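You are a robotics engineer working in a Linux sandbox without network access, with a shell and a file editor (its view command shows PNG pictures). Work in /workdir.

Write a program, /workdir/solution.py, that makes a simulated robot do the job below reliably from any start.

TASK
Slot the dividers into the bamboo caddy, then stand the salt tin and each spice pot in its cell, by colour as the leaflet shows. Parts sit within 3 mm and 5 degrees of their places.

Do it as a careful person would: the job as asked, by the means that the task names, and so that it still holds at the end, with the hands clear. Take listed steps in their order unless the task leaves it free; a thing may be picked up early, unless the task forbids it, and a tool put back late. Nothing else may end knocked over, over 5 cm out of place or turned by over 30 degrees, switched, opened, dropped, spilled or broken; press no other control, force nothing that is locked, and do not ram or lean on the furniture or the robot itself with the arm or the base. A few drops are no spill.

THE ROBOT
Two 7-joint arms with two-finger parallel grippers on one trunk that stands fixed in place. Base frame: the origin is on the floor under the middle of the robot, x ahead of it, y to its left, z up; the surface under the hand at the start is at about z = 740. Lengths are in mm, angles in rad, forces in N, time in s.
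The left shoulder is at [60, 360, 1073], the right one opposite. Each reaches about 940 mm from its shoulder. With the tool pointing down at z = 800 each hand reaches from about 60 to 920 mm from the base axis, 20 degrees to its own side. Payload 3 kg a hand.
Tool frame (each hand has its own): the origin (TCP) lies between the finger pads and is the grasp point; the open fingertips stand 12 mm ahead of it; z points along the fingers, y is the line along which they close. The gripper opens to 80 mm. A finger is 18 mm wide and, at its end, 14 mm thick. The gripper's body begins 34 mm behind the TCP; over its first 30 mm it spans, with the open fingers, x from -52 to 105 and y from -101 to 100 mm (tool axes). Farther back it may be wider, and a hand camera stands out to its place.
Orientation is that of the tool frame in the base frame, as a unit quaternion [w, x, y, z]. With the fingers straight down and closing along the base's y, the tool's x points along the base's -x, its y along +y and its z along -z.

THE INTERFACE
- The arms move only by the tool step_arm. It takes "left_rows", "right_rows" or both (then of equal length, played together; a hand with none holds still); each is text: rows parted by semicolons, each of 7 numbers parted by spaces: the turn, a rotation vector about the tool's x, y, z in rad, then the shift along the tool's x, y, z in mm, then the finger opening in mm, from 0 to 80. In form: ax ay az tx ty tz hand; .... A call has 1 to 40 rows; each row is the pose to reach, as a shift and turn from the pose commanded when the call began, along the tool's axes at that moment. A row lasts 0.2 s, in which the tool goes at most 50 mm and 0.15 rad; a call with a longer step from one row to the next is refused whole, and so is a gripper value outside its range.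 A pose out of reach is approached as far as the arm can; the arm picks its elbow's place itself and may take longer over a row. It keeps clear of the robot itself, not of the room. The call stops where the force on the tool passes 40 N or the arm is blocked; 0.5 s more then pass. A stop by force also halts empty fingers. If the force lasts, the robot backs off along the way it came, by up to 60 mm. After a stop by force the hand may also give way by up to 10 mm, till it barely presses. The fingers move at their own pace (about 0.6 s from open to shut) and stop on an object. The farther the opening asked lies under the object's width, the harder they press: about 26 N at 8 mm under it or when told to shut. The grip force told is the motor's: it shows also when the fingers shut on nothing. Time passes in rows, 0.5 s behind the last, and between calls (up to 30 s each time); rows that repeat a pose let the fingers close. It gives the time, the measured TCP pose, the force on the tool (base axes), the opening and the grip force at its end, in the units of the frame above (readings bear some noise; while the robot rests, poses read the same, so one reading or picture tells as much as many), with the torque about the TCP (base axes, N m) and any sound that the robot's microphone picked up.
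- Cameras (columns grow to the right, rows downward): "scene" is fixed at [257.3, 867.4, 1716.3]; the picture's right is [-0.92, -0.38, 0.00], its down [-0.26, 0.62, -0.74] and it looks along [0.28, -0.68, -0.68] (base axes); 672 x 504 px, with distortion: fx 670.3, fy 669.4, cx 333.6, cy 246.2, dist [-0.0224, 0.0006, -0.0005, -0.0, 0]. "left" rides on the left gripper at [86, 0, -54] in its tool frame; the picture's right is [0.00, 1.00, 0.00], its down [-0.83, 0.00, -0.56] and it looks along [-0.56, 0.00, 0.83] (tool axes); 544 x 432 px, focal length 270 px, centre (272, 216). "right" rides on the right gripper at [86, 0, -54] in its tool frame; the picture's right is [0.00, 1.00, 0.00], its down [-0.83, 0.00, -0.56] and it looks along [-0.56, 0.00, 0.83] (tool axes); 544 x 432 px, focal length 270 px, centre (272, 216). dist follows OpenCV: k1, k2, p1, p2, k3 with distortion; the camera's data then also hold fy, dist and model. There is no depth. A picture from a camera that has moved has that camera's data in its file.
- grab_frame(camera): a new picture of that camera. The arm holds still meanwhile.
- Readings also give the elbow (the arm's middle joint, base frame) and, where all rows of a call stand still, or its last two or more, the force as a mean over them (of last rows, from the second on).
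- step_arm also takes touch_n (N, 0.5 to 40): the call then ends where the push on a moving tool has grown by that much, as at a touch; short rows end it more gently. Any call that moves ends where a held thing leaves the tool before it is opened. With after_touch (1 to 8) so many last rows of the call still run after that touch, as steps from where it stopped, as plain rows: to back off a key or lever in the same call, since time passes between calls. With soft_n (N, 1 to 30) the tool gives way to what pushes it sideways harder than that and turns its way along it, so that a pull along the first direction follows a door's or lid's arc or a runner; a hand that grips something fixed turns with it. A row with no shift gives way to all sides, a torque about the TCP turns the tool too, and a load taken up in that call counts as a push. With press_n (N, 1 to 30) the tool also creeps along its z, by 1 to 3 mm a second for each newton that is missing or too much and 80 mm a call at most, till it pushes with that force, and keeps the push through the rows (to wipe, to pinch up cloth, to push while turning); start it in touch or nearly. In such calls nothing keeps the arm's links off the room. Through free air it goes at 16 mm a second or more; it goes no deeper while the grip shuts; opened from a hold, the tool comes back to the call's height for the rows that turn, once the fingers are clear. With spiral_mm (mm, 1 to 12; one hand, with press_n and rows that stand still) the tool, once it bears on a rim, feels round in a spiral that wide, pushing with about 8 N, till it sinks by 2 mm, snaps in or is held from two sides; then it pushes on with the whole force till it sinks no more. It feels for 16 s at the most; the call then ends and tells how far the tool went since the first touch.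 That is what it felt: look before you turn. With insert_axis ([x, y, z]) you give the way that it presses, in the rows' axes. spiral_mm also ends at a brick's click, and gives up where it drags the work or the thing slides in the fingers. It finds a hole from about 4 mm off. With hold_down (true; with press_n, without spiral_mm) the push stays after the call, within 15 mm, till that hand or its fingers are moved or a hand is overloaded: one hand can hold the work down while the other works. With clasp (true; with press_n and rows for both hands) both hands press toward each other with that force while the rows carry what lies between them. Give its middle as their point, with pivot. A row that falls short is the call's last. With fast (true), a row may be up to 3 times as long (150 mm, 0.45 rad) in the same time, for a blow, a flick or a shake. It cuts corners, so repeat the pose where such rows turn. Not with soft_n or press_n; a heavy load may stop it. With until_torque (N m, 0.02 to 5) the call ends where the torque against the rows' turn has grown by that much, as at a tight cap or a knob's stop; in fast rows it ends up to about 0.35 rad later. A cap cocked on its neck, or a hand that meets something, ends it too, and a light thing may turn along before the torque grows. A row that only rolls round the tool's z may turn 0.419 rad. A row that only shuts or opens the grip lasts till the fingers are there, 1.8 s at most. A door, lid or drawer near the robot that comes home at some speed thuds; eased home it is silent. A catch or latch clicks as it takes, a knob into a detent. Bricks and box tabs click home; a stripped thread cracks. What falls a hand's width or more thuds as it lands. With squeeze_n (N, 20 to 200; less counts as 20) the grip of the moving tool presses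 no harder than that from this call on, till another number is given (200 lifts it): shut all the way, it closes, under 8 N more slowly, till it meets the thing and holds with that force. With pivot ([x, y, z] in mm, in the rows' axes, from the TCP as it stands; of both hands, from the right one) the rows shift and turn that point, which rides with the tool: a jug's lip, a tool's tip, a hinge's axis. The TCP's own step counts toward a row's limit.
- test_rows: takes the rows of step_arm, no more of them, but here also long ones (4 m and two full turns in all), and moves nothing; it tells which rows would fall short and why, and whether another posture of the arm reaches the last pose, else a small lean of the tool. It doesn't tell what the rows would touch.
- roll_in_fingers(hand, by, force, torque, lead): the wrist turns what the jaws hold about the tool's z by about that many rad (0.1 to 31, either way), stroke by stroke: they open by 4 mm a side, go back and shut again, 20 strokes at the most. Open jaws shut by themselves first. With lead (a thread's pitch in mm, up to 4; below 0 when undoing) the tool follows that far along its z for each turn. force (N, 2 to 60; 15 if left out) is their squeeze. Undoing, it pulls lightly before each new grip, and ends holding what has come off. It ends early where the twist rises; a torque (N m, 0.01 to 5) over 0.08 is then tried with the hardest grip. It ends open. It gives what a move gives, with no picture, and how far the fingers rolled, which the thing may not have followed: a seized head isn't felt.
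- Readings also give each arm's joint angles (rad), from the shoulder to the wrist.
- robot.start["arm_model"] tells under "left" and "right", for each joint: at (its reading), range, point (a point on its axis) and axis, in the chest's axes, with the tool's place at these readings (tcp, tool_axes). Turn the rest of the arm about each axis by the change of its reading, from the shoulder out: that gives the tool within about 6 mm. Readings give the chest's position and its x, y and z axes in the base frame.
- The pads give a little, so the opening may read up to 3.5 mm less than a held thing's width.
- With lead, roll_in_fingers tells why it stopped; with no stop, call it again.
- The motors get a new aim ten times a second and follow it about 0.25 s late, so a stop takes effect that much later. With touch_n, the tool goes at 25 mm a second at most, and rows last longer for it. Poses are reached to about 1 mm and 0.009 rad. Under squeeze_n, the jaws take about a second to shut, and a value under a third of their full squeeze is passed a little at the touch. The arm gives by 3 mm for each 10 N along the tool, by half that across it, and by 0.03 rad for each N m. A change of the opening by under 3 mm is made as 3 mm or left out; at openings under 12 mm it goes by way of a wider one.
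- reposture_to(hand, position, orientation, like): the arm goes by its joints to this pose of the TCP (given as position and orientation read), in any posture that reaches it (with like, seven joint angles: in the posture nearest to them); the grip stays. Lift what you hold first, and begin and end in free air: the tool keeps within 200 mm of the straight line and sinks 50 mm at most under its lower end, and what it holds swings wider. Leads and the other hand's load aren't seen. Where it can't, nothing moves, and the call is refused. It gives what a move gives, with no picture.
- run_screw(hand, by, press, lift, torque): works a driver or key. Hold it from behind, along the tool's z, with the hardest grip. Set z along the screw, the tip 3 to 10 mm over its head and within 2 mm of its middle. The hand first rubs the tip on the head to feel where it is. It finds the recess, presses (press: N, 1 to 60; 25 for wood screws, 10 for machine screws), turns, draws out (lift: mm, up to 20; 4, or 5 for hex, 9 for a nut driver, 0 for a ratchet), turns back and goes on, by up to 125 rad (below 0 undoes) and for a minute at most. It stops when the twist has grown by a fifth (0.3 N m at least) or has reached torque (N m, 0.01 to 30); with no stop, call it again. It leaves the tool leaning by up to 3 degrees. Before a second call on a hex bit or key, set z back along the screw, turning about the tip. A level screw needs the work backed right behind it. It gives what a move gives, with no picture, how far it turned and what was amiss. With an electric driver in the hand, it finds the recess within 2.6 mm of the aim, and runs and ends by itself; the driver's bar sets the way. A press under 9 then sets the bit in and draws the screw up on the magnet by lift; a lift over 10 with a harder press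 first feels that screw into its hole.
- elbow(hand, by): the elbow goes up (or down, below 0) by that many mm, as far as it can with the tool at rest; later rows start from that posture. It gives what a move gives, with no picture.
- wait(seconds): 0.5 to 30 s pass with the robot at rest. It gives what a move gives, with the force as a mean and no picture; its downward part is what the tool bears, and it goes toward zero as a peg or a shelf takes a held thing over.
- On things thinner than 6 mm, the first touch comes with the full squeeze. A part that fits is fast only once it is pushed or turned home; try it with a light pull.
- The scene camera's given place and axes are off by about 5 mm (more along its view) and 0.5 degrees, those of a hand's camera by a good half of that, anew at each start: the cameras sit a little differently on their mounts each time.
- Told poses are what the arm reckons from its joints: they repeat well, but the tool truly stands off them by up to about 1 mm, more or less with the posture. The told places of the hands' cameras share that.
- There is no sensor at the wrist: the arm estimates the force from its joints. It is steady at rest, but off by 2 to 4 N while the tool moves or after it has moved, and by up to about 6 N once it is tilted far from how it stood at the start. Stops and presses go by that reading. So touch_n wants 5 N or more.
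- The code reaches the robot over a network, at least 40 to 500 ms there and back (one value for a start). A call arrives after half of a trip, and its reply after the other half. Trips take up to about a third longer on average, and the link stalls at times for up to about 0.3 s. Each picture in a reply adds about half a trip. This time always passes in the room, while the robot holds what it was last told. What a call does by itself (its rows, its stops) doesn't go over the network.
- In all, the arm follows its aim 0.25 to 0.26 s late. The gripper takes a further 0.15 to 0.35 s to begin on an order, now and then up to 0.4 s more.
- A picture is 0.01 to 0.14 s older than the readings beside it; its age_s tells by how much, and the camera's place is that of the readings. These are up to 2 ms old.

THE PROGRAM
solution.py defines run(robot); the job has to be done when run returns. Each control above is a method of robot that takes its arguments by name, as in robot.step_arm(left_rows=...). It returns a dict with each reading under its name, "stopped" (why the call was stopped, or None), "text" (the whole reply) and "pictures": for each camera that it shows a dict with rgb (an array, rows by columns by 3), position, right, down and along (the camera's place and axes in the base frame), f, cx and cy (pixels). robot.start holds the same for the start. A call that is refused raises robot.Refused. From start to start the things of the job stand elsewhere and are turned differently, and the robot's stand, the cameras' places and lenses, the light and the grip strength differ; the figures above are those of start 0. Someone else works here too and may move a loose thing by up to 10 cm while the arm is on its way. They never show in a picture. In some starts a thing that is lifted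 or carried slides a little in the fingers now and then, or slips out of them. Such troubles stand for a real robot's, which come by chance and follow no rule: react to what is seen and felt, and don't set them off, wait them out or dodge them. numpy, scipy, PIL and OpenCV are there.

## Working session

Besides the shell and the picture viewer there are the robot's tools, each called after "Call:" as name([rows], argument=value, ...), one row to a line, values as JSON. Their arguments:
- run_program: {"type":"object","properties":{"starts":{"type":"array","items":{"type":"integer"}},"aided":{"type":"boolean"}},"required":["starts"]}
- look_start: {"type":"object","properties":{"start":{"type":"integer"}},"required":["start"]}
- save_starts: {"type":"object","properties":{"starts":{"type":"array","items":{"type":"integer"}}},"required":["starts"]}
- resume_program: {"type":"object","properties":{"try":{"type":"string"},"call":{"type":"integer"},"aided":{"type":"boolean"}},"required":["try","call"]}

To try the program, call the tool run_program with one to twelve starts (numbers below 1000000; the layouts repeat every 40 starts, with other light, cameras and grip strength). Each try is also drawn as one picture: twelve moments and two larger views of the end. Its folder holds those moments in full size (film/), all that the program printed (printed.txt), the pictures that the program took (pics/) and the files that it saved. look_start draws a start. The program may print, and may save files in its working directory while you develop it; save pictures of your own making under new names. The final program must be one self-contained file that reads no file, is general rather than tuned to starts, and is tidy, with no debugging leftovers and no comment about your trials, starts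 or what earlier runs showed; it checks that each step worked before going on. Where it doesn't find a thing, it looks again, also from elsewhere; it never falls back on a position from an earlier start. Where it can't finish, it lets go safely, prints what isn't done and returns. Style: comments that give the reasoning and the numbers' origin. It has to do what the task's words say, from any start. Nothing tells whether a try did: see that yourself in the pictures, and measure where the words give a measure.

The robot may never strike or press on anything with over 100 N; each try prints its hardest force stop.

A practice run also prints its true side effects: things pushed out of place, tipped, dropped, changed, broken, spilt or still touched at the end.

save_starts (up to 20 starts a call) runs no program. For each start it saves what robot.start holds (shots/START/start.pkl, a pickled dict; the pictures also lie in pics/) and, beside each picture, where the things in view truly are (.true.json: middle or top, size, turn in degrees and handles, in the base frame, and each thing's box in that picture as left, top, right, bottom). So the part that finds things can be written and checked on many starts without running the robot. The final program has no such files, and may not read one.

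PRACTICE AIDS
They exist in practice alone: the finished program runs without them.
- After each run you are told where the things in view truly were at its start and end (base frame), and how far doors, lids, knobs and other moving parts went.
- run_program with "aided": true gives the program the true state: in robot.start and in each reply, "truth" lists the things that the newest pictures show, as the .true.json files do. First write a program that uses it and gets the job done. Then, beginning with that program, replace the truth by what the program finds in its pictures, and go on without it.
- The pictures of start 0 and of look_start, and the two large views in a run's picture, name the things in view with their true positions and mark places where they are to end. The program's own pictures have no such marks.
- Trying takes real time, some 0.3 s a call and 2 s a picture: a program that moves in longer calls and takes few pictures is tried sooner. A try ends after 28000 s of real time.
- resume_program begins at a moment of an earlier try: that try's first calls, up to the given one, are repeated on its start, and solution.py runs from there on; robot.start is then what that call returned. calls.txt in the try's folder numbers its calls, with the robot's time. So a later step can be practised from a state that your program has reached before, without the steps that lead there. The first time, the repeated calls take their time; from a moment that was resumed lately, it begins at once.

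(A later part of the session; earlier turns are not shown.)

```bash
cd /workdir; cat parts/60_job.py
```

```text
# ----------------------------------------------------------------------------
# The job
# ----------------------------------------------------------------------------

ATTEMPTS = 10        # for each part,
STEPS = 24           # and so many steps in all; taking it and putting it in are two
PLAY = 0.5           # between a divider's end and the bottom of its groove
LEAD = 6.0           # how much sooner one end of a divider goes in than the other
# Spreads of a held part's pose, in its own frame: between the pads it can slide and turn, but
# hardly shift sideways. A divider is seen in its plane by one camera and across it by the other.
IN_FINGERS = (6, 0.3, 6, 0.005, 0.1, 0.005)
IN_PLANE = (8, 1e-3, 8, 1e-5, 0.15, 1e-5)
ACROSS = (1e-3, 0.5, 1e-3, 1e-5, 1e-5, 0.004)
TOLERANCE = 3.0      # of a part's place, from the task


class Job:
    def __init__(self, robot):
        self.arms = [Arm(robot, hand) for hand in HANDS]
        self.active = self.arms[0]
        self.bench = Bench()
        self.caddy = self.bench.caddy
        self.surveyed = self.inspected = False
        self.misses = 0          # how often the part in hand has failed to go in

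    # -- getting about --

    def other(self, arm):
        return self.arms[arm is self.arms[0]]

    def tall(self):
        leaflet = self.bench.leaflet
        return [] if leaflet.place is None else [(LEAFLET.hull, leaflet.place)]

    def other_body(self, arm):
        return body_of(self.other(arm), self.other(arm).tool)

    def way(self, arm, goal):
        return route(arm, goal, self.tall() + self.other_body(arm))

    def go(self, arm, goal):
        waypoints = self.way(arm, goal)
        if waypoints is None:
            raise Trouble(f"the {arm.hand} arm has no free way")
        arm.move(*waypoints)

    def park(self, arm):
        home = hand_pose((350, 430 * arm.side, HIGH_Z))
        if apart(arm.tool, home)[0] > 10:
            self.go(arm, home)

    def take_turn(self, arm):
        """Get the other arm out of the way. A carry across the table may wind a joint up by 1 rad."""
        self.park(self.other(arm))
        self.active = arm
        if arm.load is None:
            arm.unwind(1.0)

    def rise(self, arm):
        """Go straight up, slowly enough to draw a part out from between others."""
        arm.move(lifted(arm, arm.aim), step=15)

    # -- looking --

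    def look(self, arm):
        """Take a picture, and see how a pot or the tin sits in the fingers."""
        if arm.load and not arm.holds():
            raise Trouble(f"the {arm.load.name} has slipped from the fingers")
        picture = arm.look()
        if arm.load:
            if arm.load.kind not in DIVIDERS:
                self.measure_load(arm, picture, IN_FINGERS, 6)
            picture.blockers.append((arm.load.kind.shape, arm.tool @ arm.held))
        elif self.other(arm).pinches():
            picture.blockers.append(self.other_body(arm)[0])
        return picture

    def measure_load(self, arm, picture, spread, doubt):
        """Fit the held part, which may have slid down in the fingers or swung about them."""
        guess, grip = arm.tool @ arm.held, inverse(arm.held)
        slips = [pose((x, 0, z)) @ grip @ pose(turn=(0, swing, 0)) @ arm.held
                 for x, z, swing in ((0, -6, 0), (0, -12, 0), (-7, 0, 0), (7, 0, 0), (0, 0, -0.2), (0, 0, 0.2))]
        found = self.bench.measure(arm.load, [picture], doubt, guess, spread, guess, () if spread is ACROSS else slips)
        if found.support > GOOD_SUPPORT:
            arm.held = inverse(arm.tool) @ found.place
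        return found.support > GOOD_SUPPORT

    def overview(self, arm):
        pictures = []
        for x in (600, 400):
            self.go(arm, hand_pose((x, 240 * arm.side, 1070)))
            pictures.append(self.look(arm))
        return pictures

    def views(self, arm, point, spins, distance, **options):
        """Pictures of a point with the hand spun by these angles, as far as the arm can take them."""
        self.take_turn(arm)
        pictures = []
        for spin in spins:
            tool = viewpoint(arm, point, spin, distance, self.tall(), **options)
            if tool is not None:
                self.go(arm, tool)
                pictures.append(self.look(arm))
        return pictures

    def calibrate(self, arm):
        """Find the camera's true seat from three views of the caddy, with the hand spun between them."""
        pictures = self.views(arm, apply(self.caddy.place, (0, 0, RIM)), np.radians((50, -25, -100)) * arm.side, 260)
        if len(pictures) < 2:
            raise Trouble(f"the {arm.hand} camera cannot get a view of the caddy")
        before = arm.camera.error
        found = fit(CADDY.shape, "wood", self.caddy.place, pictures, self.bench.shapes(self.caddy), doubt=10, calibrate=True)
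        if found.support < 0.8:       # less would mean that it stood differently in one of the views
            arm.camera.error = before
            raise Trouble("the caddy is not where it was")
        self.caddy.place = found.place
        return pictures

    def survey(self):
        """Find everything from above, then calibrate both hand cameras on the caddy."""
        bench = self.bench
        for thing in bench.things:
            thing.place = None
        pictures = [picture for arm in self.arms for picture in self.overview(arm)]
        for thing in bench.things:        # as yet the two cameras' edges may agree no better than chance
            if not bench.find(thing, pictures, 0.3) and thing in (self.caddy, bench.leaflet):
                raise Trouble(f"the {thing.name} has not been found")
        close = [picture for arm in self.arms[::-1] for picture in self.calibrate(arm)]
        bench.face_caddy(close)
        bench.leaflet.place = bench.measure(bench.leaflet, pictures).place
        if bench.take_stock(pictures, ()):
            self.look_again(self.caddy.place[:3, 3])
        bench.read_leaflet(pictures + close)
        bench.map_table(pictures)
        self.surveyed = True

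    def face_divider(self, part):
        """Settle from close by which way round a divider is. The short one's tab shows only from the side."""
        arm = min(self.arms, key=lambda arm: np.linalg.norm(part.place[:3, 3] - arm.shoulder))
        centre = apply(part.place, part.kind.shape.centre)
        across = (yaw_of(part.place) - arm.bearing(centre)) % np.pi - np.pi / 2
        pictures = self.views(arm, centre, [across * 0.8], 190, slant=0.65)
        guesses, turns = [part.place], [np.eye(4), HALF_TURN]
        if part.lies():       # then either edge may be its top, and off the holder it most likely lies flat
            turns += [turn @ pose((0, 0, part.kind.height), (np.pi, 0, 0)) for turn in turns]
            if clearance([(part.kind.hull, part.squared(floored=True))], self.bench.holder) > -2:
                guesses.append(part.squared(floored=True))
        fits = [self.bench.measure(part, pictures, 7, guess @ turn) for guess in guesses for turn in turns if pictures]
        found = max(fits, key=lambda found: found.support, default=None)
        if found is None or found.support < GOOD_SUPPORT:
            raise Trouble(f"the {part.name} is not where it was")
        part.place = found.place

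    def look_again(self, point):
        """Look round a point, and over the whole table if something is still missing then."""
        held = [arm.load for arm in self.arms]
        pictures = self.views(self.active, point, np.radians((20, -70)) * self.active.side, 330)
        if not pictures or self.bench.take_stock(pictures, held):
            for arm in (self.other(self.active), self.active):
                self.take_turn(arm)
                pictures += self.overview(arm)
            self.bench.take_stock(pictures, held)

    # -- taking hold --

    def grasp(self, thing, arm, grip):
        """Close the fingers on a thing, looking at it from above and again between the fingers.
        Gives its pose in the tool's frame."""
        arm.span, arm.opening = grip.span, grip.span + grip.margin
        self.go(arm, lifted(arm, shifted(thing.squared() @ grip.tool, (0, 0, 50))))
        self.bench.confirm(thing, [self.look(arm)])
        tool = thing.squared() @ grip.tool
        if clearance(body_of(arm, tool), self.other_body(arm)[:1]) < 3:       # the robot keeps only its arms apart
            raise Trouble(f"the other hand is too near the {thing.name}")
        arm.move(at_height(tool, arm.aim[2, 3]))
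        if arm.feel_down(tool[2, 3]) > 3:
            raise Trouble(f"something is in the way of the {thing.name}")
        # From here a divider is seen end on, which tells little of its place along its length.
        self.bench.confirm(thing, [self.look(arm)], 3, (0.01, 5, 0.01, 1e-4, 1e-4, 0.05) if thing.kind in DIVIDERS else None)
        tool = thing.squared() @ grip.tool
        if apart(arm.tool, tool)[0] > 1.5:
            arm.move(tool)
        # The more of a lying divider's thin edges they get, the better; with too little they would ride up on it.
        if thing.lies() and arm.feel_down(tool[2, 3] - 10, step=1.5) > 10.5:
            raise Trouble(f"the fingers do not get down beside the {thing.name}")
        arm.set_grip(0)
        if not arm.holds():
            arm.set_grip(grip.span + grip.margin)
            raise Trouble(f"the grip on the {thing.name} is wrong")
        # The fingers have drawn the thing to their middle; along them it sits as it was seen.
        miss = twist(inverse(arm.tool) @ tool)
        return pose(miss[:3] * (1, 0, 1), miss[3:] * (0, 1, 0)) @ inverse(grip.tool)

    def take(self, part, arm, grip):
        arm.held, arm.load = self.grasp(part, arm, grip), part
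        arm.bite, self.active, self.misses = arm.width, arm, 0

    def pick(self, part, arm, grip):
        self.take_turn(arm)
        self.take(part, arm, grip)
        self.misses = int(arm.pinches() and abs(part.slant()) > 0.12)       # pinched askew, it is not fit to hand over
        part.origin, part.place, part.seated, part.tried = part.place, None, False, []
        self.rise(arm)

    def let_go(self, arm, margin):
        part = arm.load
        arm.set_grip(arm.span + margin)
        arm.load, part.place = None, arm.tool @ arm.held
        self.rise(arm)

    # -- putting in --

    def tool_for(self, arm, inside):
        """The tool pose that has the load at this pose in the caddy."""
        return self.caddy.place @ inside @ inverse(arm.held)

    def lower(self, arm, inside):
        """Line the load up over a pose in the caddy, then feel down to it."""
        tool = self.tool_for(arm, inside)
        arm.move(at_height(tool, arm.aim[2, 3]))
        if arm.feel_down(tool[2, 3]) > 3:
            raise Trouble(f"the {arm.load.name} has met something over the rim")

    def press_home(self, arm, seat, allowed):
        """Sink until the floor bears the load. At 10 N the arm gives 3 mm, so it aims that much deeper."""
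        left = arm.feel_down(self.tool_for(arm, seat)[2, 3] - 3, 10, 2) - 3
        if left > allowed:
            raise Trouble(f"the {arm.load.name} is stuck {left:.0f} mm over its seat")

    def stand(self, arm, seat):
        """Stand a pot or the tin in its cell, which leaves it 2 or 3 mm a side."""
        over = shifted(seat, (0, 0, RIM - FLOOR + 7))
        self.lower(arm, over)
        self.bench.confirm(self.caddy, [self.look(arm)], 3)
        arm.move(self.tool_for(arm, over))
        arm.centre(arm.held[:3, 3], apply(self.caddy.place, seat[:3, 3]))
        # Nothing can stop it between rim and floor: an early touch there means that it has slid.
        self.press_home(arm, seat, (RIM - FLOOR) / 2)

    def post_watcher(self, arm, seat):
        """Bring the other hand to where it sees the divider go in, and is not in this hand's way."""
        watcher, over = self.other(arm), shifted(seat, (0, 0, RIM - FLOOR))
        hands = [body_of(arm, tool)[0] for tool in (self.tool_for(arm, over), self.tool_for(arm, seat), arm.tool)]
        room = 45 + 15 * self.misses       # the robot keeps its hands 45 mm apart; each miss calls for another view
        for post in watch_posts(watcher, arm, self.caddy.place @ over, hands[:1] + self.bench.obstacles()):
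            if clearance(body_of(watcher, post), hands, room) >= room and can_hover(watcher, post, self.tall()):
                waypoints = self.way(watcher, post)
                if waypoints and watcher.passes(waypoints, arm, shifted(self.tool_for(arm, seat), (0, 0, -15))):
                    return watcher.move(*waypoints)
        raise Trouble(f"the {watcher.hand} hand has nowhere to watch from")

    def side_view(self, arm):
        """The other hand's picture of the work, with its pose corrected to agree with the caddy."""
        picture = self.other(arm).look()
        picture.blockers.append((hand_shape(round(arm.width)), arm.tool))
        picture.blockers += [(arm.load.kind.shape, arm.tool @ arm.held)] if arm.load else []
        found = self.bench.measure(self.caddy, [picture], 3, spread=(2, 2, 2, 0.005, 0.005, 0.005))
        if found.support < GOOD_SUPPORT:
            raise Trouble("the caddy is not where it was")
        picture.told = self.caddy.place @ inverse(found.place) @ picture.told
        del picture.blockers[2:]
        return picture

    def watch(self, arm):
        """Measure a held divider against the caddy, which each picture shows too, so that the
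        errors of cameras and arms drop out. Gives its pose in the caddy."""
        own = self.look(arm)
        self.bench.confirm(self.caddy, [own], 3)
        side = self.side_view(arm)
        if not any(self.measure_load(arm, side, IN_PLANE, doubt) for doubt in (4, 12)):
            raise Trouble(f"the {arm.load.name} cannot be made out in the fingers")
        del own.blockers[1:]
        self.measure_load(arm, own, ACROSS, 1)
        return inverse(self.caddy.place) @ arm.tool @ arm.held

    def slot(self, arm, seat):
        """Slot a divider in, one end before the other.

        It has half a millimetre of play, less than the arm's steps in place and turn add up to,
        and an end that catches only swivels it in the fingers, with too little force to be felt.
        So each end is centred by itself, and the other hand's camera sees whether both are in.
        """
        half = arm.load.kind.shape.size[0] / 2
        tilt = min(LEAD / (2 * half), 0.05)

        def tilted(end, depth, gap):
            """The pose that has this end's lower corner so far under the rim and from its groove's bottom."""
            return seat @ pose((end * (half + PLAY - gap), 0, RIM - FLOOR - depth), (0, -tilt, 0)) @ pose((-end * half, 0, 0))

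        def enter(end, gap):
            corner, inside = (end * half, 0, 0), tilted(end, 4, gap)
            arm.centre(apply(arm.held, corner), apply(self.caddy.place @ inside, corner))
            arm.feel_down(self.tool_for(arm, inside)[2, 3], step=2)

        self.post_watcher(arm, seat)
< truncated lines 296-312 >
...)
        if arm.pinches():
            return self.hand_over(arm)
        if not bench.is_due(part):       # it was only in the way
            return self.rest_load(arm)
        tool, _ = best_tool(arm, part.kind, bench.goal_of(part), Grip(inverse(arm.held), arm.span), RELEASE, bench.obstacles())
        if tool is not None:
            self.go(arm, lifted(arm, tool))
        if tool is None or arm.dangles() or self.misses > (4 if part.kind in DIVIDERS else 2):
            return self.set_down(arm, self.stopovers(part))
        self.misses += 1
        seat = inverse(self.caddy.place) @ tool @ arm.held
        bench.confirm(self.caddy, [self.look(arm)])
        (self.slot if part.kind in DIVIDERS else self.stand)(arm, seat)
        self.let_go(arm, RELEASE)
        part.place, part.seated = self.caddy.place @ seat, True
        pictures = [self.look(arm)]
        bench.confirm(self.caddy, pictures)
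        # Half a millimetre is left for the error of measurement.
        self.check_seat(part, pictures + ([self.side_view(arm)] if part.kind in DIVIDERS else []), TOLERANCE - 0.5)

    def check_seat(self, part, pictures, allowed):
        """See that a part sits in its place. If not, it counts as loose again, to be taken anew.

        No part can be turned by 5 degrees in its cell or grooves, so only its place is judged:
        a divider's at both ends, as one of them may stand high.
        """
        if part.kind in DIVIDERS:
            spread, points = (1, 0.3, 4, 0.002, 0.03, 0.002), box(part.kind.shape.size[0] * np.array([-0.5, 0.5]), (0,), (20,))
        else:
            spread, points = (4, 4, 1, 0.01, 0.01, 0.05 if part.kind is TIN else 1e-3), part.kind.shape.centre[None]
        found = self.bench.measure(part, pictures, 3, spread=spread)
        miss = np.linalg.norm(apply(found.place, points) - apply(part.place, points), axis=1).max()
        # Walnut against walnut, and black against a shaded cell, show only about half of their edges.
        if found.support < 0.4 or miss > allowed:
            part.place, part.seated = found.place if found.support > GOOD_SUPPORT else None, False
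            raise Trouble(f"the {part.name} does not sit in its place")

    # -- getting round what has fallen over or is out of reach --

    def stopovers(self, part):
        """Poses on the table from which a part gets on: upright ones from which a hand can take
        it to its seat, and then, for a pot, lying ones from which it can be stood up."""
        spots, obstacles = list(itertools.islice(self.bench.free_spots(part), 12)), self.bench.obstacles(part)
        upright = None
        for place in spots:
            if plan_carry(self.arms, part.kind, place, self.bench.goal_of(part), obstacles):
                upright = place if upright is None else upright
                yield place
        for spot, yaw in itertools.product(spots if part.kind is POT and upright is not None else (), np.radians((90, 45, 135, 0, 180))):
            place = spot @ pose(turn=(0, 0, yaw)) @ rest_pose(POT, "lying")       # at 90 degrees its cap points ahead
            if plan_carry(self.arms, POT, place, upright, obstacles):
                yield place

    def set_down(self, arm, places):
        """Put the load down at the first of these poses that the hand can reach."""
        part, grip = arm.load, Grip(inverse(arm.held), arm.span)
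        self.take_turn(arm)
        tools = (best_tool(arm, part.kind, place, grip, APPROACH, self.bench.obstacles())[0] for place in places)
        tool = next((tool for tool in tools if tool is not None), None)
        if tool is None:
            raise Trouble(f"there is no room to put the {part.name} down")
        place = tool @ arm.held
        self.go(arm, lifted(arm, tool))
        self.look(arm)
        tool = place @ inverse(arm.held)
        arm.move(at_height(tool, arm.aim[2, 3]))
        early = tool[2, 3] + part.kind.tip_depth + 4       # where it would touch if it hung by the very fingertips
        # A divider that dangles may touch even sooner, with its far end. Drawn aside, it swings level.
        draws = 6 if part.kind in DIVIDERS else 0
        while arm.feel_down(early) > 3:
            if draws == 0:
                raise Trouble(f"something is under the {part.name}")
            arm.move(shifted(arm.aim, unit((tool - place)[:3, 3] * (1, 1, 0)) * part.kind.shape.radius / 4), step=5)
            draws -= 1
        arm.feel_down(tool[2, 3] - 3, step=1.5)
        self.let_go(arm, APPROACH)
        if part.kind in DIVIDERS:       # it may have slid far along its length, which a fit would not show
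            part.place = None
            self.look_again(place[:3, 3])

    def rest_load(self, arm):
        """Put the load down on the bare table, or else where it came from. A pinched divider
        is laid so that the next pinch can hold it out."""
        part, bench = arm.load, self.bench

        def handy(place):
            plan = plan_pinch(self.arms, part.kind, place, bench.obstacles())
            return plan and can_offer(plan[0], plan[1].tool)

        spots = list(bench.free_spots(part, LYING if arm.pinches() else ("standing",)))
        origin = shifted(part.origin, (0, 0, HOLDER_FLOOR * arm.pinches()))
        self.set_down(arm, itertools.chain(filter(handy, spots) if arm.pinches() else (), spots, [origin]))

    def hand_over(self, giver):
        """Turn a pinched divider upright and have the other hand take it by its faces.

        That has to be done in the air: turned so, the gripper reaches 100 mm under its fingers.
        Where it fails, the divider is laid on the table, to be pinched better from there.
        """
        part, taker = giver.load, self.other(giver)
        aside = hand_pose((500, 200 * giver.side, HIGH_Z), -0.7 * giver.side)
        for yaw in np.radians((90, 75, 60)) if self.misses == 0 and can_offer(giver, inverse(giver.held)) else ():
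            # The hand points level across the table, near enough for the other one to lean either way.
            offer = hand_pose((500, -50 * giver.side, 1030), -yaw * giver.side, -np.pi / 2, giver.side * np.pi / 2)
            hand = [(hand_shape(round(giver.span + RELEASE)), offer @ pose((room, 0, 0))) for room in (-5, 5)]
            plan = plan_carry([taker], part.kind, offer @ giver.held, offer @ giver.held, hand)
            if plan:
                self.go(giver, aside)
                if giver.reposture(offer):
                    break
        else:
            return self.rest_load(giver)
        self.misses += 1
        try:
            if not giver.holds():
                raise Trouble(f"the {part.name} has slipped from the fingers")
            part.place = giver.tool @ giver.held
            self.take(part, *plan)
            giver.load = None
            giver.set_grip(giver.span + RELEASE)
            giver.slide(-50 * offer[:3, 2], 15)
        finally:
            part.place = None
            taker.slide((0, 0, 60), 15)
            self.park(taker)
            giver.reposture(aside)

    def drag(self, part, arm, tool, shift):
        """Press the fingertips on a lying divider and draw it along. At the tool pose they stand 8 mm over it."""
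        self.take_turn(arm)
        arm.opening = RELEASE
        self.go(arm, lifted(arm, tool))
        part.drags += 1
        if arm.feel_down(tool[2, 3] + 5) > 3 or arm.feel_down(tool[2, 3] - 12, step=1.5) > 9:
            raise Trouble(f"something is in the way of the {part.name}")
        arm.slide(shift, 4, press_n=TOUCH)
        self.rise(arm)
        arm.opening, part.place = 80.0, None
        self.look_again(tool[:3, 3] + shift)

    def make_room(self, part):
        """Where the fingers do not fit beside a lying divider, take its neighbour away, or else drag it clear."""
        bench, kind = self.bench, part.kind
        start, obstacles, part.tried = part.squared(), bench.obstacles(part), []
        near = [other for other in bench.known([part, self.caddy, bench.leaflet, *bench.seated()])
                if not other.lies() and clearance([(kind.hull, start)], [(other.kind.hull, other.place)], 30) < 30]
        for other in near if plan_pinch(self.arms, kind, start, bench.obstacles(part, *near)) else ():
            for goal in (bench.goal_of(other), other.squared()):
                plan = plan_carry(self.arms, other.kind, other.squared(), goal, bench.obstacles(other))
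                if plan:
                    return self.pick(other, *plan)
        # Pressed near its middle, it does not swing round. If three drags have not freed it, it is caught on something.
        presses = [(cost + abs(grip.tool[0, 3]), Grip(grip.tool @ pose((0, 0, -10)), 0, RELEASE)) for cost, grip in pinches(kind)]
        for shift in bench.ways_out(part) if part.drags < 3 else ():
            if all(plan_pinch(self.arms, kind, shifted(start, share * shift), obstacles) for share in (1, 0.8)):
                plan = plan_carry(self.arms, kind, start, shifted(start, shift), obstacles, sorted(presses, key=lambda way: way[0]))
                if plan:
                    return self.drag(part, plan[0], start @ plan[1].tool, shift)
        raise Trouble(f"neither hand can take the {part.name}")

    def draw_caddy(self, part):
        """Draw the caddy nearer by its front wall, just so far that a hand reaches this part's seat."""
        bench, caddy = self.bench, self.caddy
        loose = bench.obstacles(caddy, *bench.seated())[:-1]
        for distance, angle in itertools.product(range(20, 130, 8), (0, 0.4, -0.4, 0.8, -0.8)):
            shift = -distance * np.array([np.cos(angle), np.sin(angle), 0])
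            drawn, goal = shifted(caddy.place, shift), shifted(bench.goal_of(part), shift)
            if (clearance([(CADDY.hull, drawn)], loose) > 8
                    and plan_carry(self.arms, part.kind, goal, goal, [(CADDY.hull, drawn)] + self.tall())):
                break
        else:
            raise Trouble(f"neither hand reaches the seat of the {part.name}")
        plan = plan_carry(self.arms, CADDY, caddy.place, caddy.place, bench.obstacles(caddy))
        if plan is None:
            raise Trouble("neither hand can take hold of the caddy")
        arm = plan[0]
        self.take_turn(arm)
        held = self.grasp(caddy, *plan)
        arm.slide(shift, 4, touch_n=15)
        arm.set_grip(arm.span + RELEASE)
        bench.set_place(caddy, arm.tool @ held)
        self.rise(arm)
        bench.confirm(caddy, [self.look(arm)])

    def advance(self, part):
        """Take a part one step on: into its seat if that can be done, else to where it can."""
        bench, kind = self.bench, part.kind
        if self.active.load:
            return self.put(self.active)
        if part.place is None:
            raise Trouble(f"the {part.name} has not been found")
        if part.lies() or kind is SHORT:
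            self.face_divider(part)
        start, goal, obstacles = part.squared(), bench.goal_of(part), bench.obstacles(part)
        plan = plan_carry(self.arms, kind, start, goal, obstacles)
        if plan is None and plan_carry(self.arms, kind, goal, goal, obstacles) is None:
            return self.draw_caddy(part)
        if part.lies():
            plan = plan_pinch(self.arms, kind, start, obstacles + part.tried)
            if plan is None:
                return self.make_room(part)
            part.tried.append((pads_shape(round(plan[1].span + RELEASE)), start @ plan[1].tool))
        elif plan is None and plan_carry(self.arms, kind, start, start, obstacles):
            plans = (plan_carry(self.arms, kind, start, stopover, obstacles) for stopover in self.stopovers(part))
            plan = next(filter(None, plans), None)
        if plan is None:
            raise Trouble(f"neither hand can take the {part.name}")
        self.pick(part, *plan)

    # -- the whole --

    def recover(self):
        """Get clear of the work, and find out how things stand now."""
        arm = self.active
        point = at_height(arm.tool, TABLE_Z + 20)[:3, 3]
        arm.set_grip(arm.opening)
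        if arm.width < 2:        # shut on nothing
            arm.load = None
        elif arm.load and not arm.holds():        # it sits otherwise now, but must not be dropped
            arm.span = arm.width
        for each in self.arms:
            each.unwind()
        self.rise(arm)
        if arm.load is None:
            arm.opening = 80.0
        elif self.bench.measure(self.caddy, [self.look(arm)]).support > 0.8:
            return
        if self.surveyed:
            self.look_again(point)

    def persist(self, done, step):
        """Repeat a step until done, recovering after each trouble. Gives whether it got there."""
        steps = 0
        for attempt in range(ATTEMPTS):
            try:
                if attempt:
                    self.recover()
                while steps < STEPS and not done():
                    steps += 1
                    step()
                break
            except Trouble as trouble:
                print(f"Trouble: {trouble}.")
        return done()

    def inspect(self):
        """Look at the filled caddy from above, in case something has been disturbed since it went in."""
        pictures = self.views(self.active, apply(self.caddy.place, (0, 0, RIM)), np.radians((20, -70)) * self.active.side, 260)
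        self.bench.confirm(self.caddy, pictures)
        for part in self.bench.parts[len(self.bench.dividers):]:
            self.check_seat(part, pictures, TOLERANCE)
        self.inspected = True

    def finish(self):
        """Fill the caddy and inspect it. A part that the inspection finds amiss goes in anew."""
        part = next((part for part in self.bench.parts if not part.seated), None)
        self.advance(part) if part else self.inspect()

    def work(self):
        if not self.persist(lambda: self.surveyed, self.survey):
            return
        for part in self.bench.parts:
            if not self.persist(lambda: part.seated, lambda: self.advance(part)):
                return
        self.persist(lambda: self.inspected, self.finish)

    def clear_up(self):
        """Put down what is still held, and get the hands clear."""
        self.persist(lambda: self.active.load is None, lambda: self.rest_load(self.active))
        for arm in self.arms:
            try:
                if arm.load:       # as a last resort, on whatever lies under it
                    arm.feel_down(TABLE_Z + 15)
                    self.let_go(arm, APPROACH)
                self.park(arm)
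            except Trouble as trouble:
                print(f"Not parked: {trouble}.")


def run(robot):
    job = Job(robot)
    job.work()
    job.clear_up()
    undone = [part.name for part in job.bench.parts if not part.seated]
    if undone:
        print("Not done. Not in the caddy:", ", ".join(undone))
    else:
        print("Done." if job.inspected else "All parts are in, but the last look could not confirm it.")
```

```bash
cd /workdir; sed -n 292,316p parts/60_job.py; cat parts/50_plan.py; cat parts/20_parts.py
```

```text
            arm.centre(apply(arm.held, corner), apply(self.caddy.place @ inside, corner))
            arm.feel_down(self.tool_for(arm, inside)[2, 3], step=2)

        self.post_watcher(arm, seat)
        self.lower(arm, tilted(-1, -14, 1.3))
        self.watch(arm)
        self.lower(arm, tilted(-1, -3, 1.3))
        self.watch(arm)
        enter(-1, 1.3)
        enter(1, 0.7)       # the first end now all but touches, which leaves this one all the play
        if apply(self.watch(arm), box((-half, half), (0,), (0,)))[:, 2].max() > RIM - 2:
            raise Trouble(f"the {arm.load.name} has caught on the rim")
        if arm.load.kind is SHORT:       # it keeps to its groove's bottom, so that its inner end clears the long one
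            seat = seat @ pose((-PLAY, 0, 0))
        arm.move(self.tool_for(arm, shifted(seat, (0, 0, RIM - FLOOR - 10))), step=2, touch_n=10)
        self.press_home(arm, seat, TOLERANCE)

    def put(self, arm):
        """Put the load into its seat, or down on the table if this grip does not get it there."""
        part, bench = arm.load, self.bench
        self.take_turn(arm)
        if arm.pinches():
            return self.hand_over(arm)
        if not bench.is_due(part):       # it was only in the way
            return self.rest_load(arm)
# ----------------------------------------------------------------------------
# Planning: which hand takes a thing how, and by which way it gets there
# ----------------------------------------------------------------------------

# Hands and loads travel 30 mm over the tallest thing of the job, a pot in its cell, wherever
# the things were last seen: someone may have moved one into the way.
SAFE_Z = TABLE_Z + FLOOR + POT.height + 30
ROOM = 16.0          # more clearance than this is not worth any effort
APPROACH = 24.0      # the fingers come down this much wider than a part, 12 mm a side
RELEASE = 9.0        # and open by this much to let go; the next cap is 22 mm away, a finger 14 thick
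STEEPEST = np.radians(52)        # leaning farther, the wrist comes too near the table

# A way to hold a part: the tool's pose in the part's frame, the width between the fingers,
# and how much wider than that they come down.
Grip = collections.namedtuple("Grip", "tool span margin", defaults=[APPROACH])


def clearance(body, obstacles, enough=ROOM):
    """The least gap between two lists of (shape, pose), up to enough."""
    least = enough
    for (shape, place), (other, where) in itertools.product(body, obstacles):
        into = inverse(where) @ place
        for solid, points in ((other, apply(into, shape.points)), (shape, apply(inverse(into), other.points))):
            near = points[(np.abs(points - solid.centre) < solid.size / 2 + least).all(1)]
            if len(near):
                least = min(least, solid.gap(near).min())
    return least


def body_of(arm, tool):
    """The hand at this pose, with what it holds."""
    hand = [(hand_shape(round(arm.opening if arm.load is None else arm.span)), tool)]
    return hand + ([(arm.load.kind.hull, tool @ arm.held)] if arm.load else [])


def lifted(arm, tool):
    """The pose straight above, if need be, at which hand and load are over SAFE_Z."""
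    lowest = min(apply(place, shape.corners)[:, 2].min() for shape, place in body_of(arm, tool))
    if arm.dangles():
        lowest = tool[2, 3] - 2 * arm.load.kind.shape.radius
    return shifted(tool, (0, 0, max(0.0, SAFE_Z - lowest)))


def route(arm, goal, tall):
    """Waypoints up, across and down to the goal, or None. To pass the tall obstacles, the hand draws back or rises."""
    ends = [lifted(arm, arm.aim), lifted(arm, goal)]
    needed = min(clearance(body_of(arm, end), tall) for end in ends) - 2
    for back, rise in ((0, 0), (60, 0), (0, 60), (130, 0), (60, 120), (200, 60), (130, 190)):
        detour = [shifted(end, (-back, 0, rise)) for end in ends] if back or rise else []
        points = [arm.aim, ends[0], *detour, ends[1], goal]
        path = [tool for start, end in itertools.pairwise(points[1:-1]) for tool in arm.line(start, end)]
        if all(arm.stretch(tool) < FULL_STRETCH and arm.bend(tool) < BEND_RANGE - 0.1
               and clearance(body_of(arm, tool), tall) > needed for tool in path):
            return [end for start, end in itertools.pairwise(points) if not np.allclose(start, end)]
    return None


def strain(arm, tool, spare):
    """A cost for working near the limits of an arm; a pitch of 10 degrees costs 1."""
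    level = abs(tool[2, 1]) < 0.13 and -tool[2, 2] > np.cos(STEEPEST)       # the fingers close level, from above
    if not (level and arm.reaches(tool, spare) and arm.reaches(shifted(tool, (0, 0, 120)))):
        return np.inf
    return 3 * max(0, (arm.stretch(tool) - FULL_STRETCH + 45) / 37) ** 2 + (arm.roll(tool) / 2.2) ** 4


def best_tool(arm, kind, place, grip, margin, obstacles):
    """Of the tool poses that have a part at this place in this grip, the best, and its cost.

    The fingers stand open by the margin. Wide open they forgive a miss, so then the arm may
    stretch all the way.
    """
    tools = [place @ pose(turn=(0, 0, turn)) @ grip.tool for turn in kind.turns]
    costs = [strain(arm, tool, SPARE if margin < APPROACH else 0) for tool in tools]
    best, least = None, np.inf
    for cost, tool in sorted(zip(costs, tools), key=lambda pair: pair[0]):
        if cost >= least:
            break
        hand = [(hand_shape(round(grip.span + margin)), tool)]
        gap = clearance(hand, obstacles)
        cost += 5 * (1 - gap / ROOM) ** 2
        if cost < least and gap > 1.5 and clearance(hand, [(kind.hull, place)]) > 2:
            best, least = tool, cost
    return best, least


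def tip_length(pitch):
    """How far the fingers' lowest corner lies under the TCP."""
    return 12 * np.cos(pitch) + 9 * abs(np.sin(pitch))


@functools.cache
def grips(kind):
    """The ways to hold a part, as (cost, Grip), cheapest first.

    Pitching the hand about the line along which it closes keeps the pads flat on the part
    and adds up to 120 mm of reach. The steep pitches serve for a pot that has fallen over.
    """
    found = []
    steepest = 90 if kind is POT else 40
    for degrees, along in itertools.product(range(-steepest, steepest + 1, 10), kind.grip_spots):
        pitch = np.radians(degrees)
        for flip in (0, np.pi) if kind in (SHORT, CADDY) else (0,):
            tool = hand_pose((along, kind.grip_line, kind.height - kind.tip_depth + tip_length(pitch)), flip, pitch)
            found.append((abs(degrees / 10) ** 1.4 + abs(along) / 12, Grip(tool, kind.width)))
    if kind in DIVIDERS:       # where a fallen one leans on it, only its top is free
        found += [(cost + 30, grip._replace(tool=shifted(grip.tool, (0, 0, 10)))) for cost, grip in found]
    if kind is POT:       # by its body it cannot go into its cell, but to where its cap is free
        for degrees, side, z in itertools.product(range(50, 171, 20), (-1, 1), (14, 30, 46)):
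            found.append((30 + abs(degrees - 90) / 20, Grip(hand_pose((0, 0, z), 0, np.radians(degrees) * side), kind.shape.size[0])))
    return sorted(found, key=lambda pair: pair[0])


@functools.cache
def pinches(kind):
    """The ways to take a lying divider by its edges, with the fingertips just under its upper face.

    The fingers open little, to fit between the holder's clips. Leaning toward the divider's
    middle, the hand leaves the most room for the other one. The short one fits in end to end too.
    """
    spots = [(along, kind.height / 2, 0, kind.height) for along in kind.pinch_spots]
    spots += [(0, kind.height * 0.75, np.pi / 2, kind.shape.size[0])] * (kind is SHORT)
    found = []
    for (rank, (x, z, yaw, span)), face, flip, degrees in itertools.product(enumerate(spots), (-1, 1), (0, np.pi), range(-30, 31, 10)):
        pitch = np.radians(degrees)
        tool = pose((x, 0, z), (face * np.pi / 2, 0, 0)) @ hand_pose((0, 0, tip_length(pitch) + 1), yaw + flip, pitch)
        found.append((3 * rank + 8 * (tool[0, 2] * x > 0.1) + abs(degrees / 10) ** 1.4, Grip(tool, span, RELEASE)))
    return sorted(found, key=lambda pair: pair[0])


def plan_carry(arms, kind, start, goal, obstacles, ways=None):
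    """The best arm and Grip for taking a part from start to goal, or None."""
    best, least = None, np.inf
    for (cost, grip), arm in itertools.product(ways or grips(kind), arms):
        if cost >= least:
            break
        tool, to_pick = best_tool(arm, kind, start, grip, grip.margin, obstacles)
        if cost + to_pick < least:
            total = cost + to_pick + best_tool(arm, kind, goal, grip, RELEASE, obstacles)[1]
            if total < least:
                best, least = (arm, grip._replace(tool=inverse(start) @ tool)), total
    return best


def can_offer(arm, tool):
    """Whether an arm can hold a divider out upright in this pinch. Its hand then points at the other
    arm, and the last joint has the range for that only with the camera toward the trunk."""
    return tool[2, 1] * arm.side < -0.5


def plan_pinch(arms, kind, place, obstacles):
    """An arm and Grip for a lying divider, or None. If possible it is one for holding it out."""
    arms = sorted(arms, key=lambda arm: np.linalg.norm(place[:3, 3] - arm.shoulder))
    plans = (plan_carry([arm], kind, place, place, obstacles, [way for way in pinches(kind) if can_offer(arm, way[1].tool) == handy])
             for handy, arm in itertools.product((True, False), arms))
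    return next(filter(None, plans), None)


def looking_at(arm, point, distance, yaw, lean, spin=0.0, slant=0.42):
    """The tool pose from which the camera sees the point at this slant to the tool's z.

    The part of the picture that the fingers leave free lies about 0.42 rad off the tool's z.
    """
    seen_at = arm.camera.told_seat[:3, 3] + distance * np.array([-np.sin(slant), 0, np.cos(slant)])
    return lifted(arm, hand_pose(point, yaw, -lean, spin) @ pose(-seen_at))


def can_hover(arm, tool, tall):
    return arm.reaches(tool) and arm.stretch(tool) < FULL_STRETCH - 20 and clearance(body_of(arm, tool), tall) >= ROOM


def viewpoint(arm, point, spin, distance, tall, slant=0.42):
    """A pose for looking down at a point, or None. The hand leans out only as far as the reach demands."""
    tools = (looking_at(arm, point, distance, arm.bearing(point), lean, spin, slant) for lean in np.radians((0, 10, 20, 30, 40)))
    return next((tool for tool in tools if can_hover(arm, tool, tall)), None)


def watch_posts(arm, worker, place, blockers):
    """Poses from which to watch the worker's divider at this place from the side, best first.

    They lie as low as is safe, to see under the hand that works, and at least 25 degrees to this
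    arm's side of the other, for straight behind a hand lies its forearm. The best show the most
    of the upright edges, which tell where the divider is along its length.
    """
    shape = worker.load.kind.shape
    uprights = apply(place, shape.points[np.abs(shape.tangents[:, 2]) > 0.9])
    centre = apply(place, shape.centre)
    posts = []
    for distance, degrees in itertools.product(range(230, 451, 20), range(-60, 61, 10)):
        yaw = arm.bearing(centre) + np.radians(degrees)
        if arm.side * (worker.bearing(centre) - yaw) < np.radians(25):
            continue
        tool = looking_at(arm, centre, distance, yaw, np.radians(45), slant=0.7)
        eye, shown = apply(tool, arm.camera.told_seat[:3, 3]), np.ones(len(uprights), bool)
        for other, where in blockers:
            shown &= ~other.hides(apply(inverse(where), eye), apply(inverse(where), uprights), 2)
        posts.append((shown.mean() * np.sin(yaw - yaw_of(place)) ** 2 / distance * (1 - (degrees / 130) ** 2), tool))
    return [tool for _, tool in sorted(posts, key=lambda post: -post[0])]
# ----------------------------------------------------------------------------
# The parts. All sizes were measured from close pictures; each part's origin
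# lies in the middle of its underside, with x along its length.
# ----------------------------------------------------------------------------

SLOT = 7.0           # width of grooves and notches; the dividers are 6 thick
LEAD_IN = 1.5        # chamfer at the mouths of the slots and at the dividers' lower corners
FLOOR, RIM = 6.0, 46.0     # of the caddy, over its underside
HOLDER_FLOOR = 8.0


def caddy_pieces():
    """Outer walls 6 thick, lined with 4 mm boards that leave the grooves open between them.

    Seen from the front (the side with the plate and three grooves), x runs right and y back.
    """
    pieces = [box((-121, 121), (-61, 61), (0, FLOOR))]
    pieces += [box((-127, 127), (s * 61, s * 67), (0, RIM)) for s in (-1, 1)]
    pieces += [box((s * 121, s * 127), (-61, 61), (0, RIM)) for s in (-1, 1)]
    for yaw, offset, half, grooves in ((0, 59, 121, (-60, 60)), (0, -59, 121, (-60, 0, 60)),
                                       (np.pi / 2, 119, 57, (0,)), (np.pi / 2, -119, 57, (0,))):
        ends = [-half] + [groove + s * SLOT / 2 for groove in grooves for s in (-1, 1)] + [half]
        for x0, x1 in zip(ends[::2], ends[1::2]):
            liner = plank(x0, x1, FLOOR, RIM, 2, [(x, RIM) for x in (x0, x1) if abs(x) != half])
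            pieces.append(apply(pose(turn=(0, 0, yaw)) @ pose((0, offset, 0)), liner))
    return pieces


def divider_pieces(length, lower_notches=(), upper_notches=()):
    """A board 6 thick and 40 high, with notches to half its height at the given x."""
    pieces = []
    for z0, z1, edge, notches in ((0, 20, 0, lower_notches), (20, 40, 40, upper_notches)):
        ends = [-length / 2] + [notch + s * SLOT / 2 for notch in notches for s in (-1, 1)] + [length / 2]
        for x0, x1 in zip(ends[::2], ends[1::2]):
            if x1 > x0:
                pieces.append(plank(x0, x1, z0, z1, 3, [(x, edge) for x in (x0, x1) if edge == 0 or abs(x) < length / 2]))
    return pieces


def finger_pieces(opening):
    """The pads, and the shanks that slant outward from them, in the tool's frame."""
    pad = box((-9, 9), (0, 14), (-6, 12))
    shank = np.vstack([box((-9, 9), (6, 14), (-6,)), box((-11, 11), (14, 27), (-24, -45))])
    return [(piece + (0, opening / 2, 0)) * (1, s, 1) for s in (-1, 1) for piece in (pad, shank)]


@functools.cache
def fingers_shape(opening):
    return Shape(finger_pieces(opening), 30)


@functools.cache
def pads_shape(opening):
    return Shape(finger_pieces(opening)[::2], 8)


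@functools.cache
def hand_shape(opening):
    """All of the gripper: fingers, body, the block on its back, camera with its stay, wrist."""
    return Shape(finger_pieces(opening) + [
        box((-30, 30), (-101, 101), (-34, -115)), box((-52, -30), (-19, 19), (-43, -85)),
        np.vstack([box((72, 110), (-16, 16), (-56, -72)), box((84, 98), (-16, 16), (-42,)), box((30,), (-8, 8), (-98,))]),
        lathe([(60, -115), (60, -270)], 8)], 8)


class Kind:
    """A sort of part: its exact shape, a plain one for keeping clear of it, and how to hold it."""

    def __init__(self, pieces, hull=None, turns=(0, np.pi), spacing=4.0,
                 width=6.0, tip_depth=22.0, grip_spots=(0,), grip_line=0.0, pinch_spots=(), clips=0.0):
        self.shape = Shape(pieces, spacing)
        corners = self.shape.corners
        self.hull = Shape(hull or [box(*zip(corners.min(0), corners.max(0)))], 8)
        self.height = self.shape.size[2]
        self.turns = turns                 # the turns about z that leave it the same
        self.width = width                 # between the fingers
        self.tip_depth = tip_depth         # how far the fingertips reach down from its top
        self.grip_spots = grip_spots       # at which x the fingers may take it,
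        self.grip_line = grip_line         # and at which y
        self.pinch_spots = pinch_spots     # at which x they take a divider that lies flat
        # The two pairs of clips in which a divider stands on the holder, at this x and its opposite.
        self.clips = Shape([box((x - 6, x + 6), (-7.5, 7.5), (0, 10)) for x in (-clips, clips)], 8)


CADDY_WALLS = [box(xs, ys, (0, RIM)) for s in (-1, 1)
               for xs, ys in (((-127, 127), (s * 57, s * 67)), ((s * 117, s * 127), (-57, 57)))]
CADDY = Kind(caddy_pieces(), caddy_pieces()[:1] + CADDY_WALLS, width=10, grip_spots=(-30, 30, -90, 90), grip_line=-62)
# The grip spots keep the fingers off the upper notches, and inside the cells once the divider is home;
# those near its ends serve to take it from the other hand. The short one has a tab at its +x end.
LONG = Kind(divider_pieces(241, upper_notches=(-60, 0, 60)), spacing=2.5,
            grip_spots=(-15, 15, -30, 30, -45, 45, -76, 76), pinch_spots=(44, 30, 16, 74, 106), clips=89)
CROSS = Kind(divider_pieces(121, lower_notches=(0,)), spacing=2.5,
             grip_spots=(-22, 22, -32, 32, -46, 46), pinch_spots=(50, 18, 0, 30, 56), clips=39.5)
SHORT = Kind(divider_pieces(63.5, lower_notches=(28.75,)), turns=(0,), spacing=2.0,
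             grip_spots=(-1, -7, 5, -21, 19), pinch_spots=(-22, 22, 0), clips=17.5)
DIVIDERS = (LONG, CROSS, SHORT)
# A pot is held by its cap, 18 high: between the bodies of pots in their cells no finger fits.
POT_PROFILES = ([(23, 0), (25, 2), (25, 58), (18.5, 68)], [(19, 68), (19, 86)])
POT = Kind([lathe(profile) for profile in POT_PROFILES], [lathe(profile, 16) for profile in POT_PROFILES],
           turns=tuple(np.radians(range(0, 360, 15))), width=38, tip_depth=16)
POT.shape.faint = True
TIN = Kind([rounded_box(108, 48, 4, [(2, 0), (0, 2), (0, 72)]),
            rounded_box(109, 49, 5, [(0.5, 72), (0, 73), (0, 80), (2, 82)])]
           + [box((-50, 50), (s * 24, s * 24.2), (2, 29)) for s in (-1, 1)],         # its teal bands
           width=49, tip_depth=26, grip_spots=(0, -15, 15))

# The leaflet is a sheet of 420 x 300 that leans back by 30 degrees on a foot 193 deep;
# its origin is under the middle of its lower edge.
SHEET = pose((0, 0, 5), (-np.pi / 6, 0, 0))
SHEET_CORNERS = apply(SHEET, box((-210, 210), (0, 1), (0, 300)))
LEAFLET = Kind([SHEET_CORNERS], [np.vstack([SHEET_CORNERS, box((-210, 210), (0, 193), (0,))])], turns=(0,), spacing=8)

HOLDER = Shape([box((-120, 120), (-62, 62), (0, HOLDER_FLOOR))], 8)       # its plate
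TABLE = Shape([box((0, 1200), (-900, 900), (TABLE_Z - 200, TABLE_Z))], 400)
```

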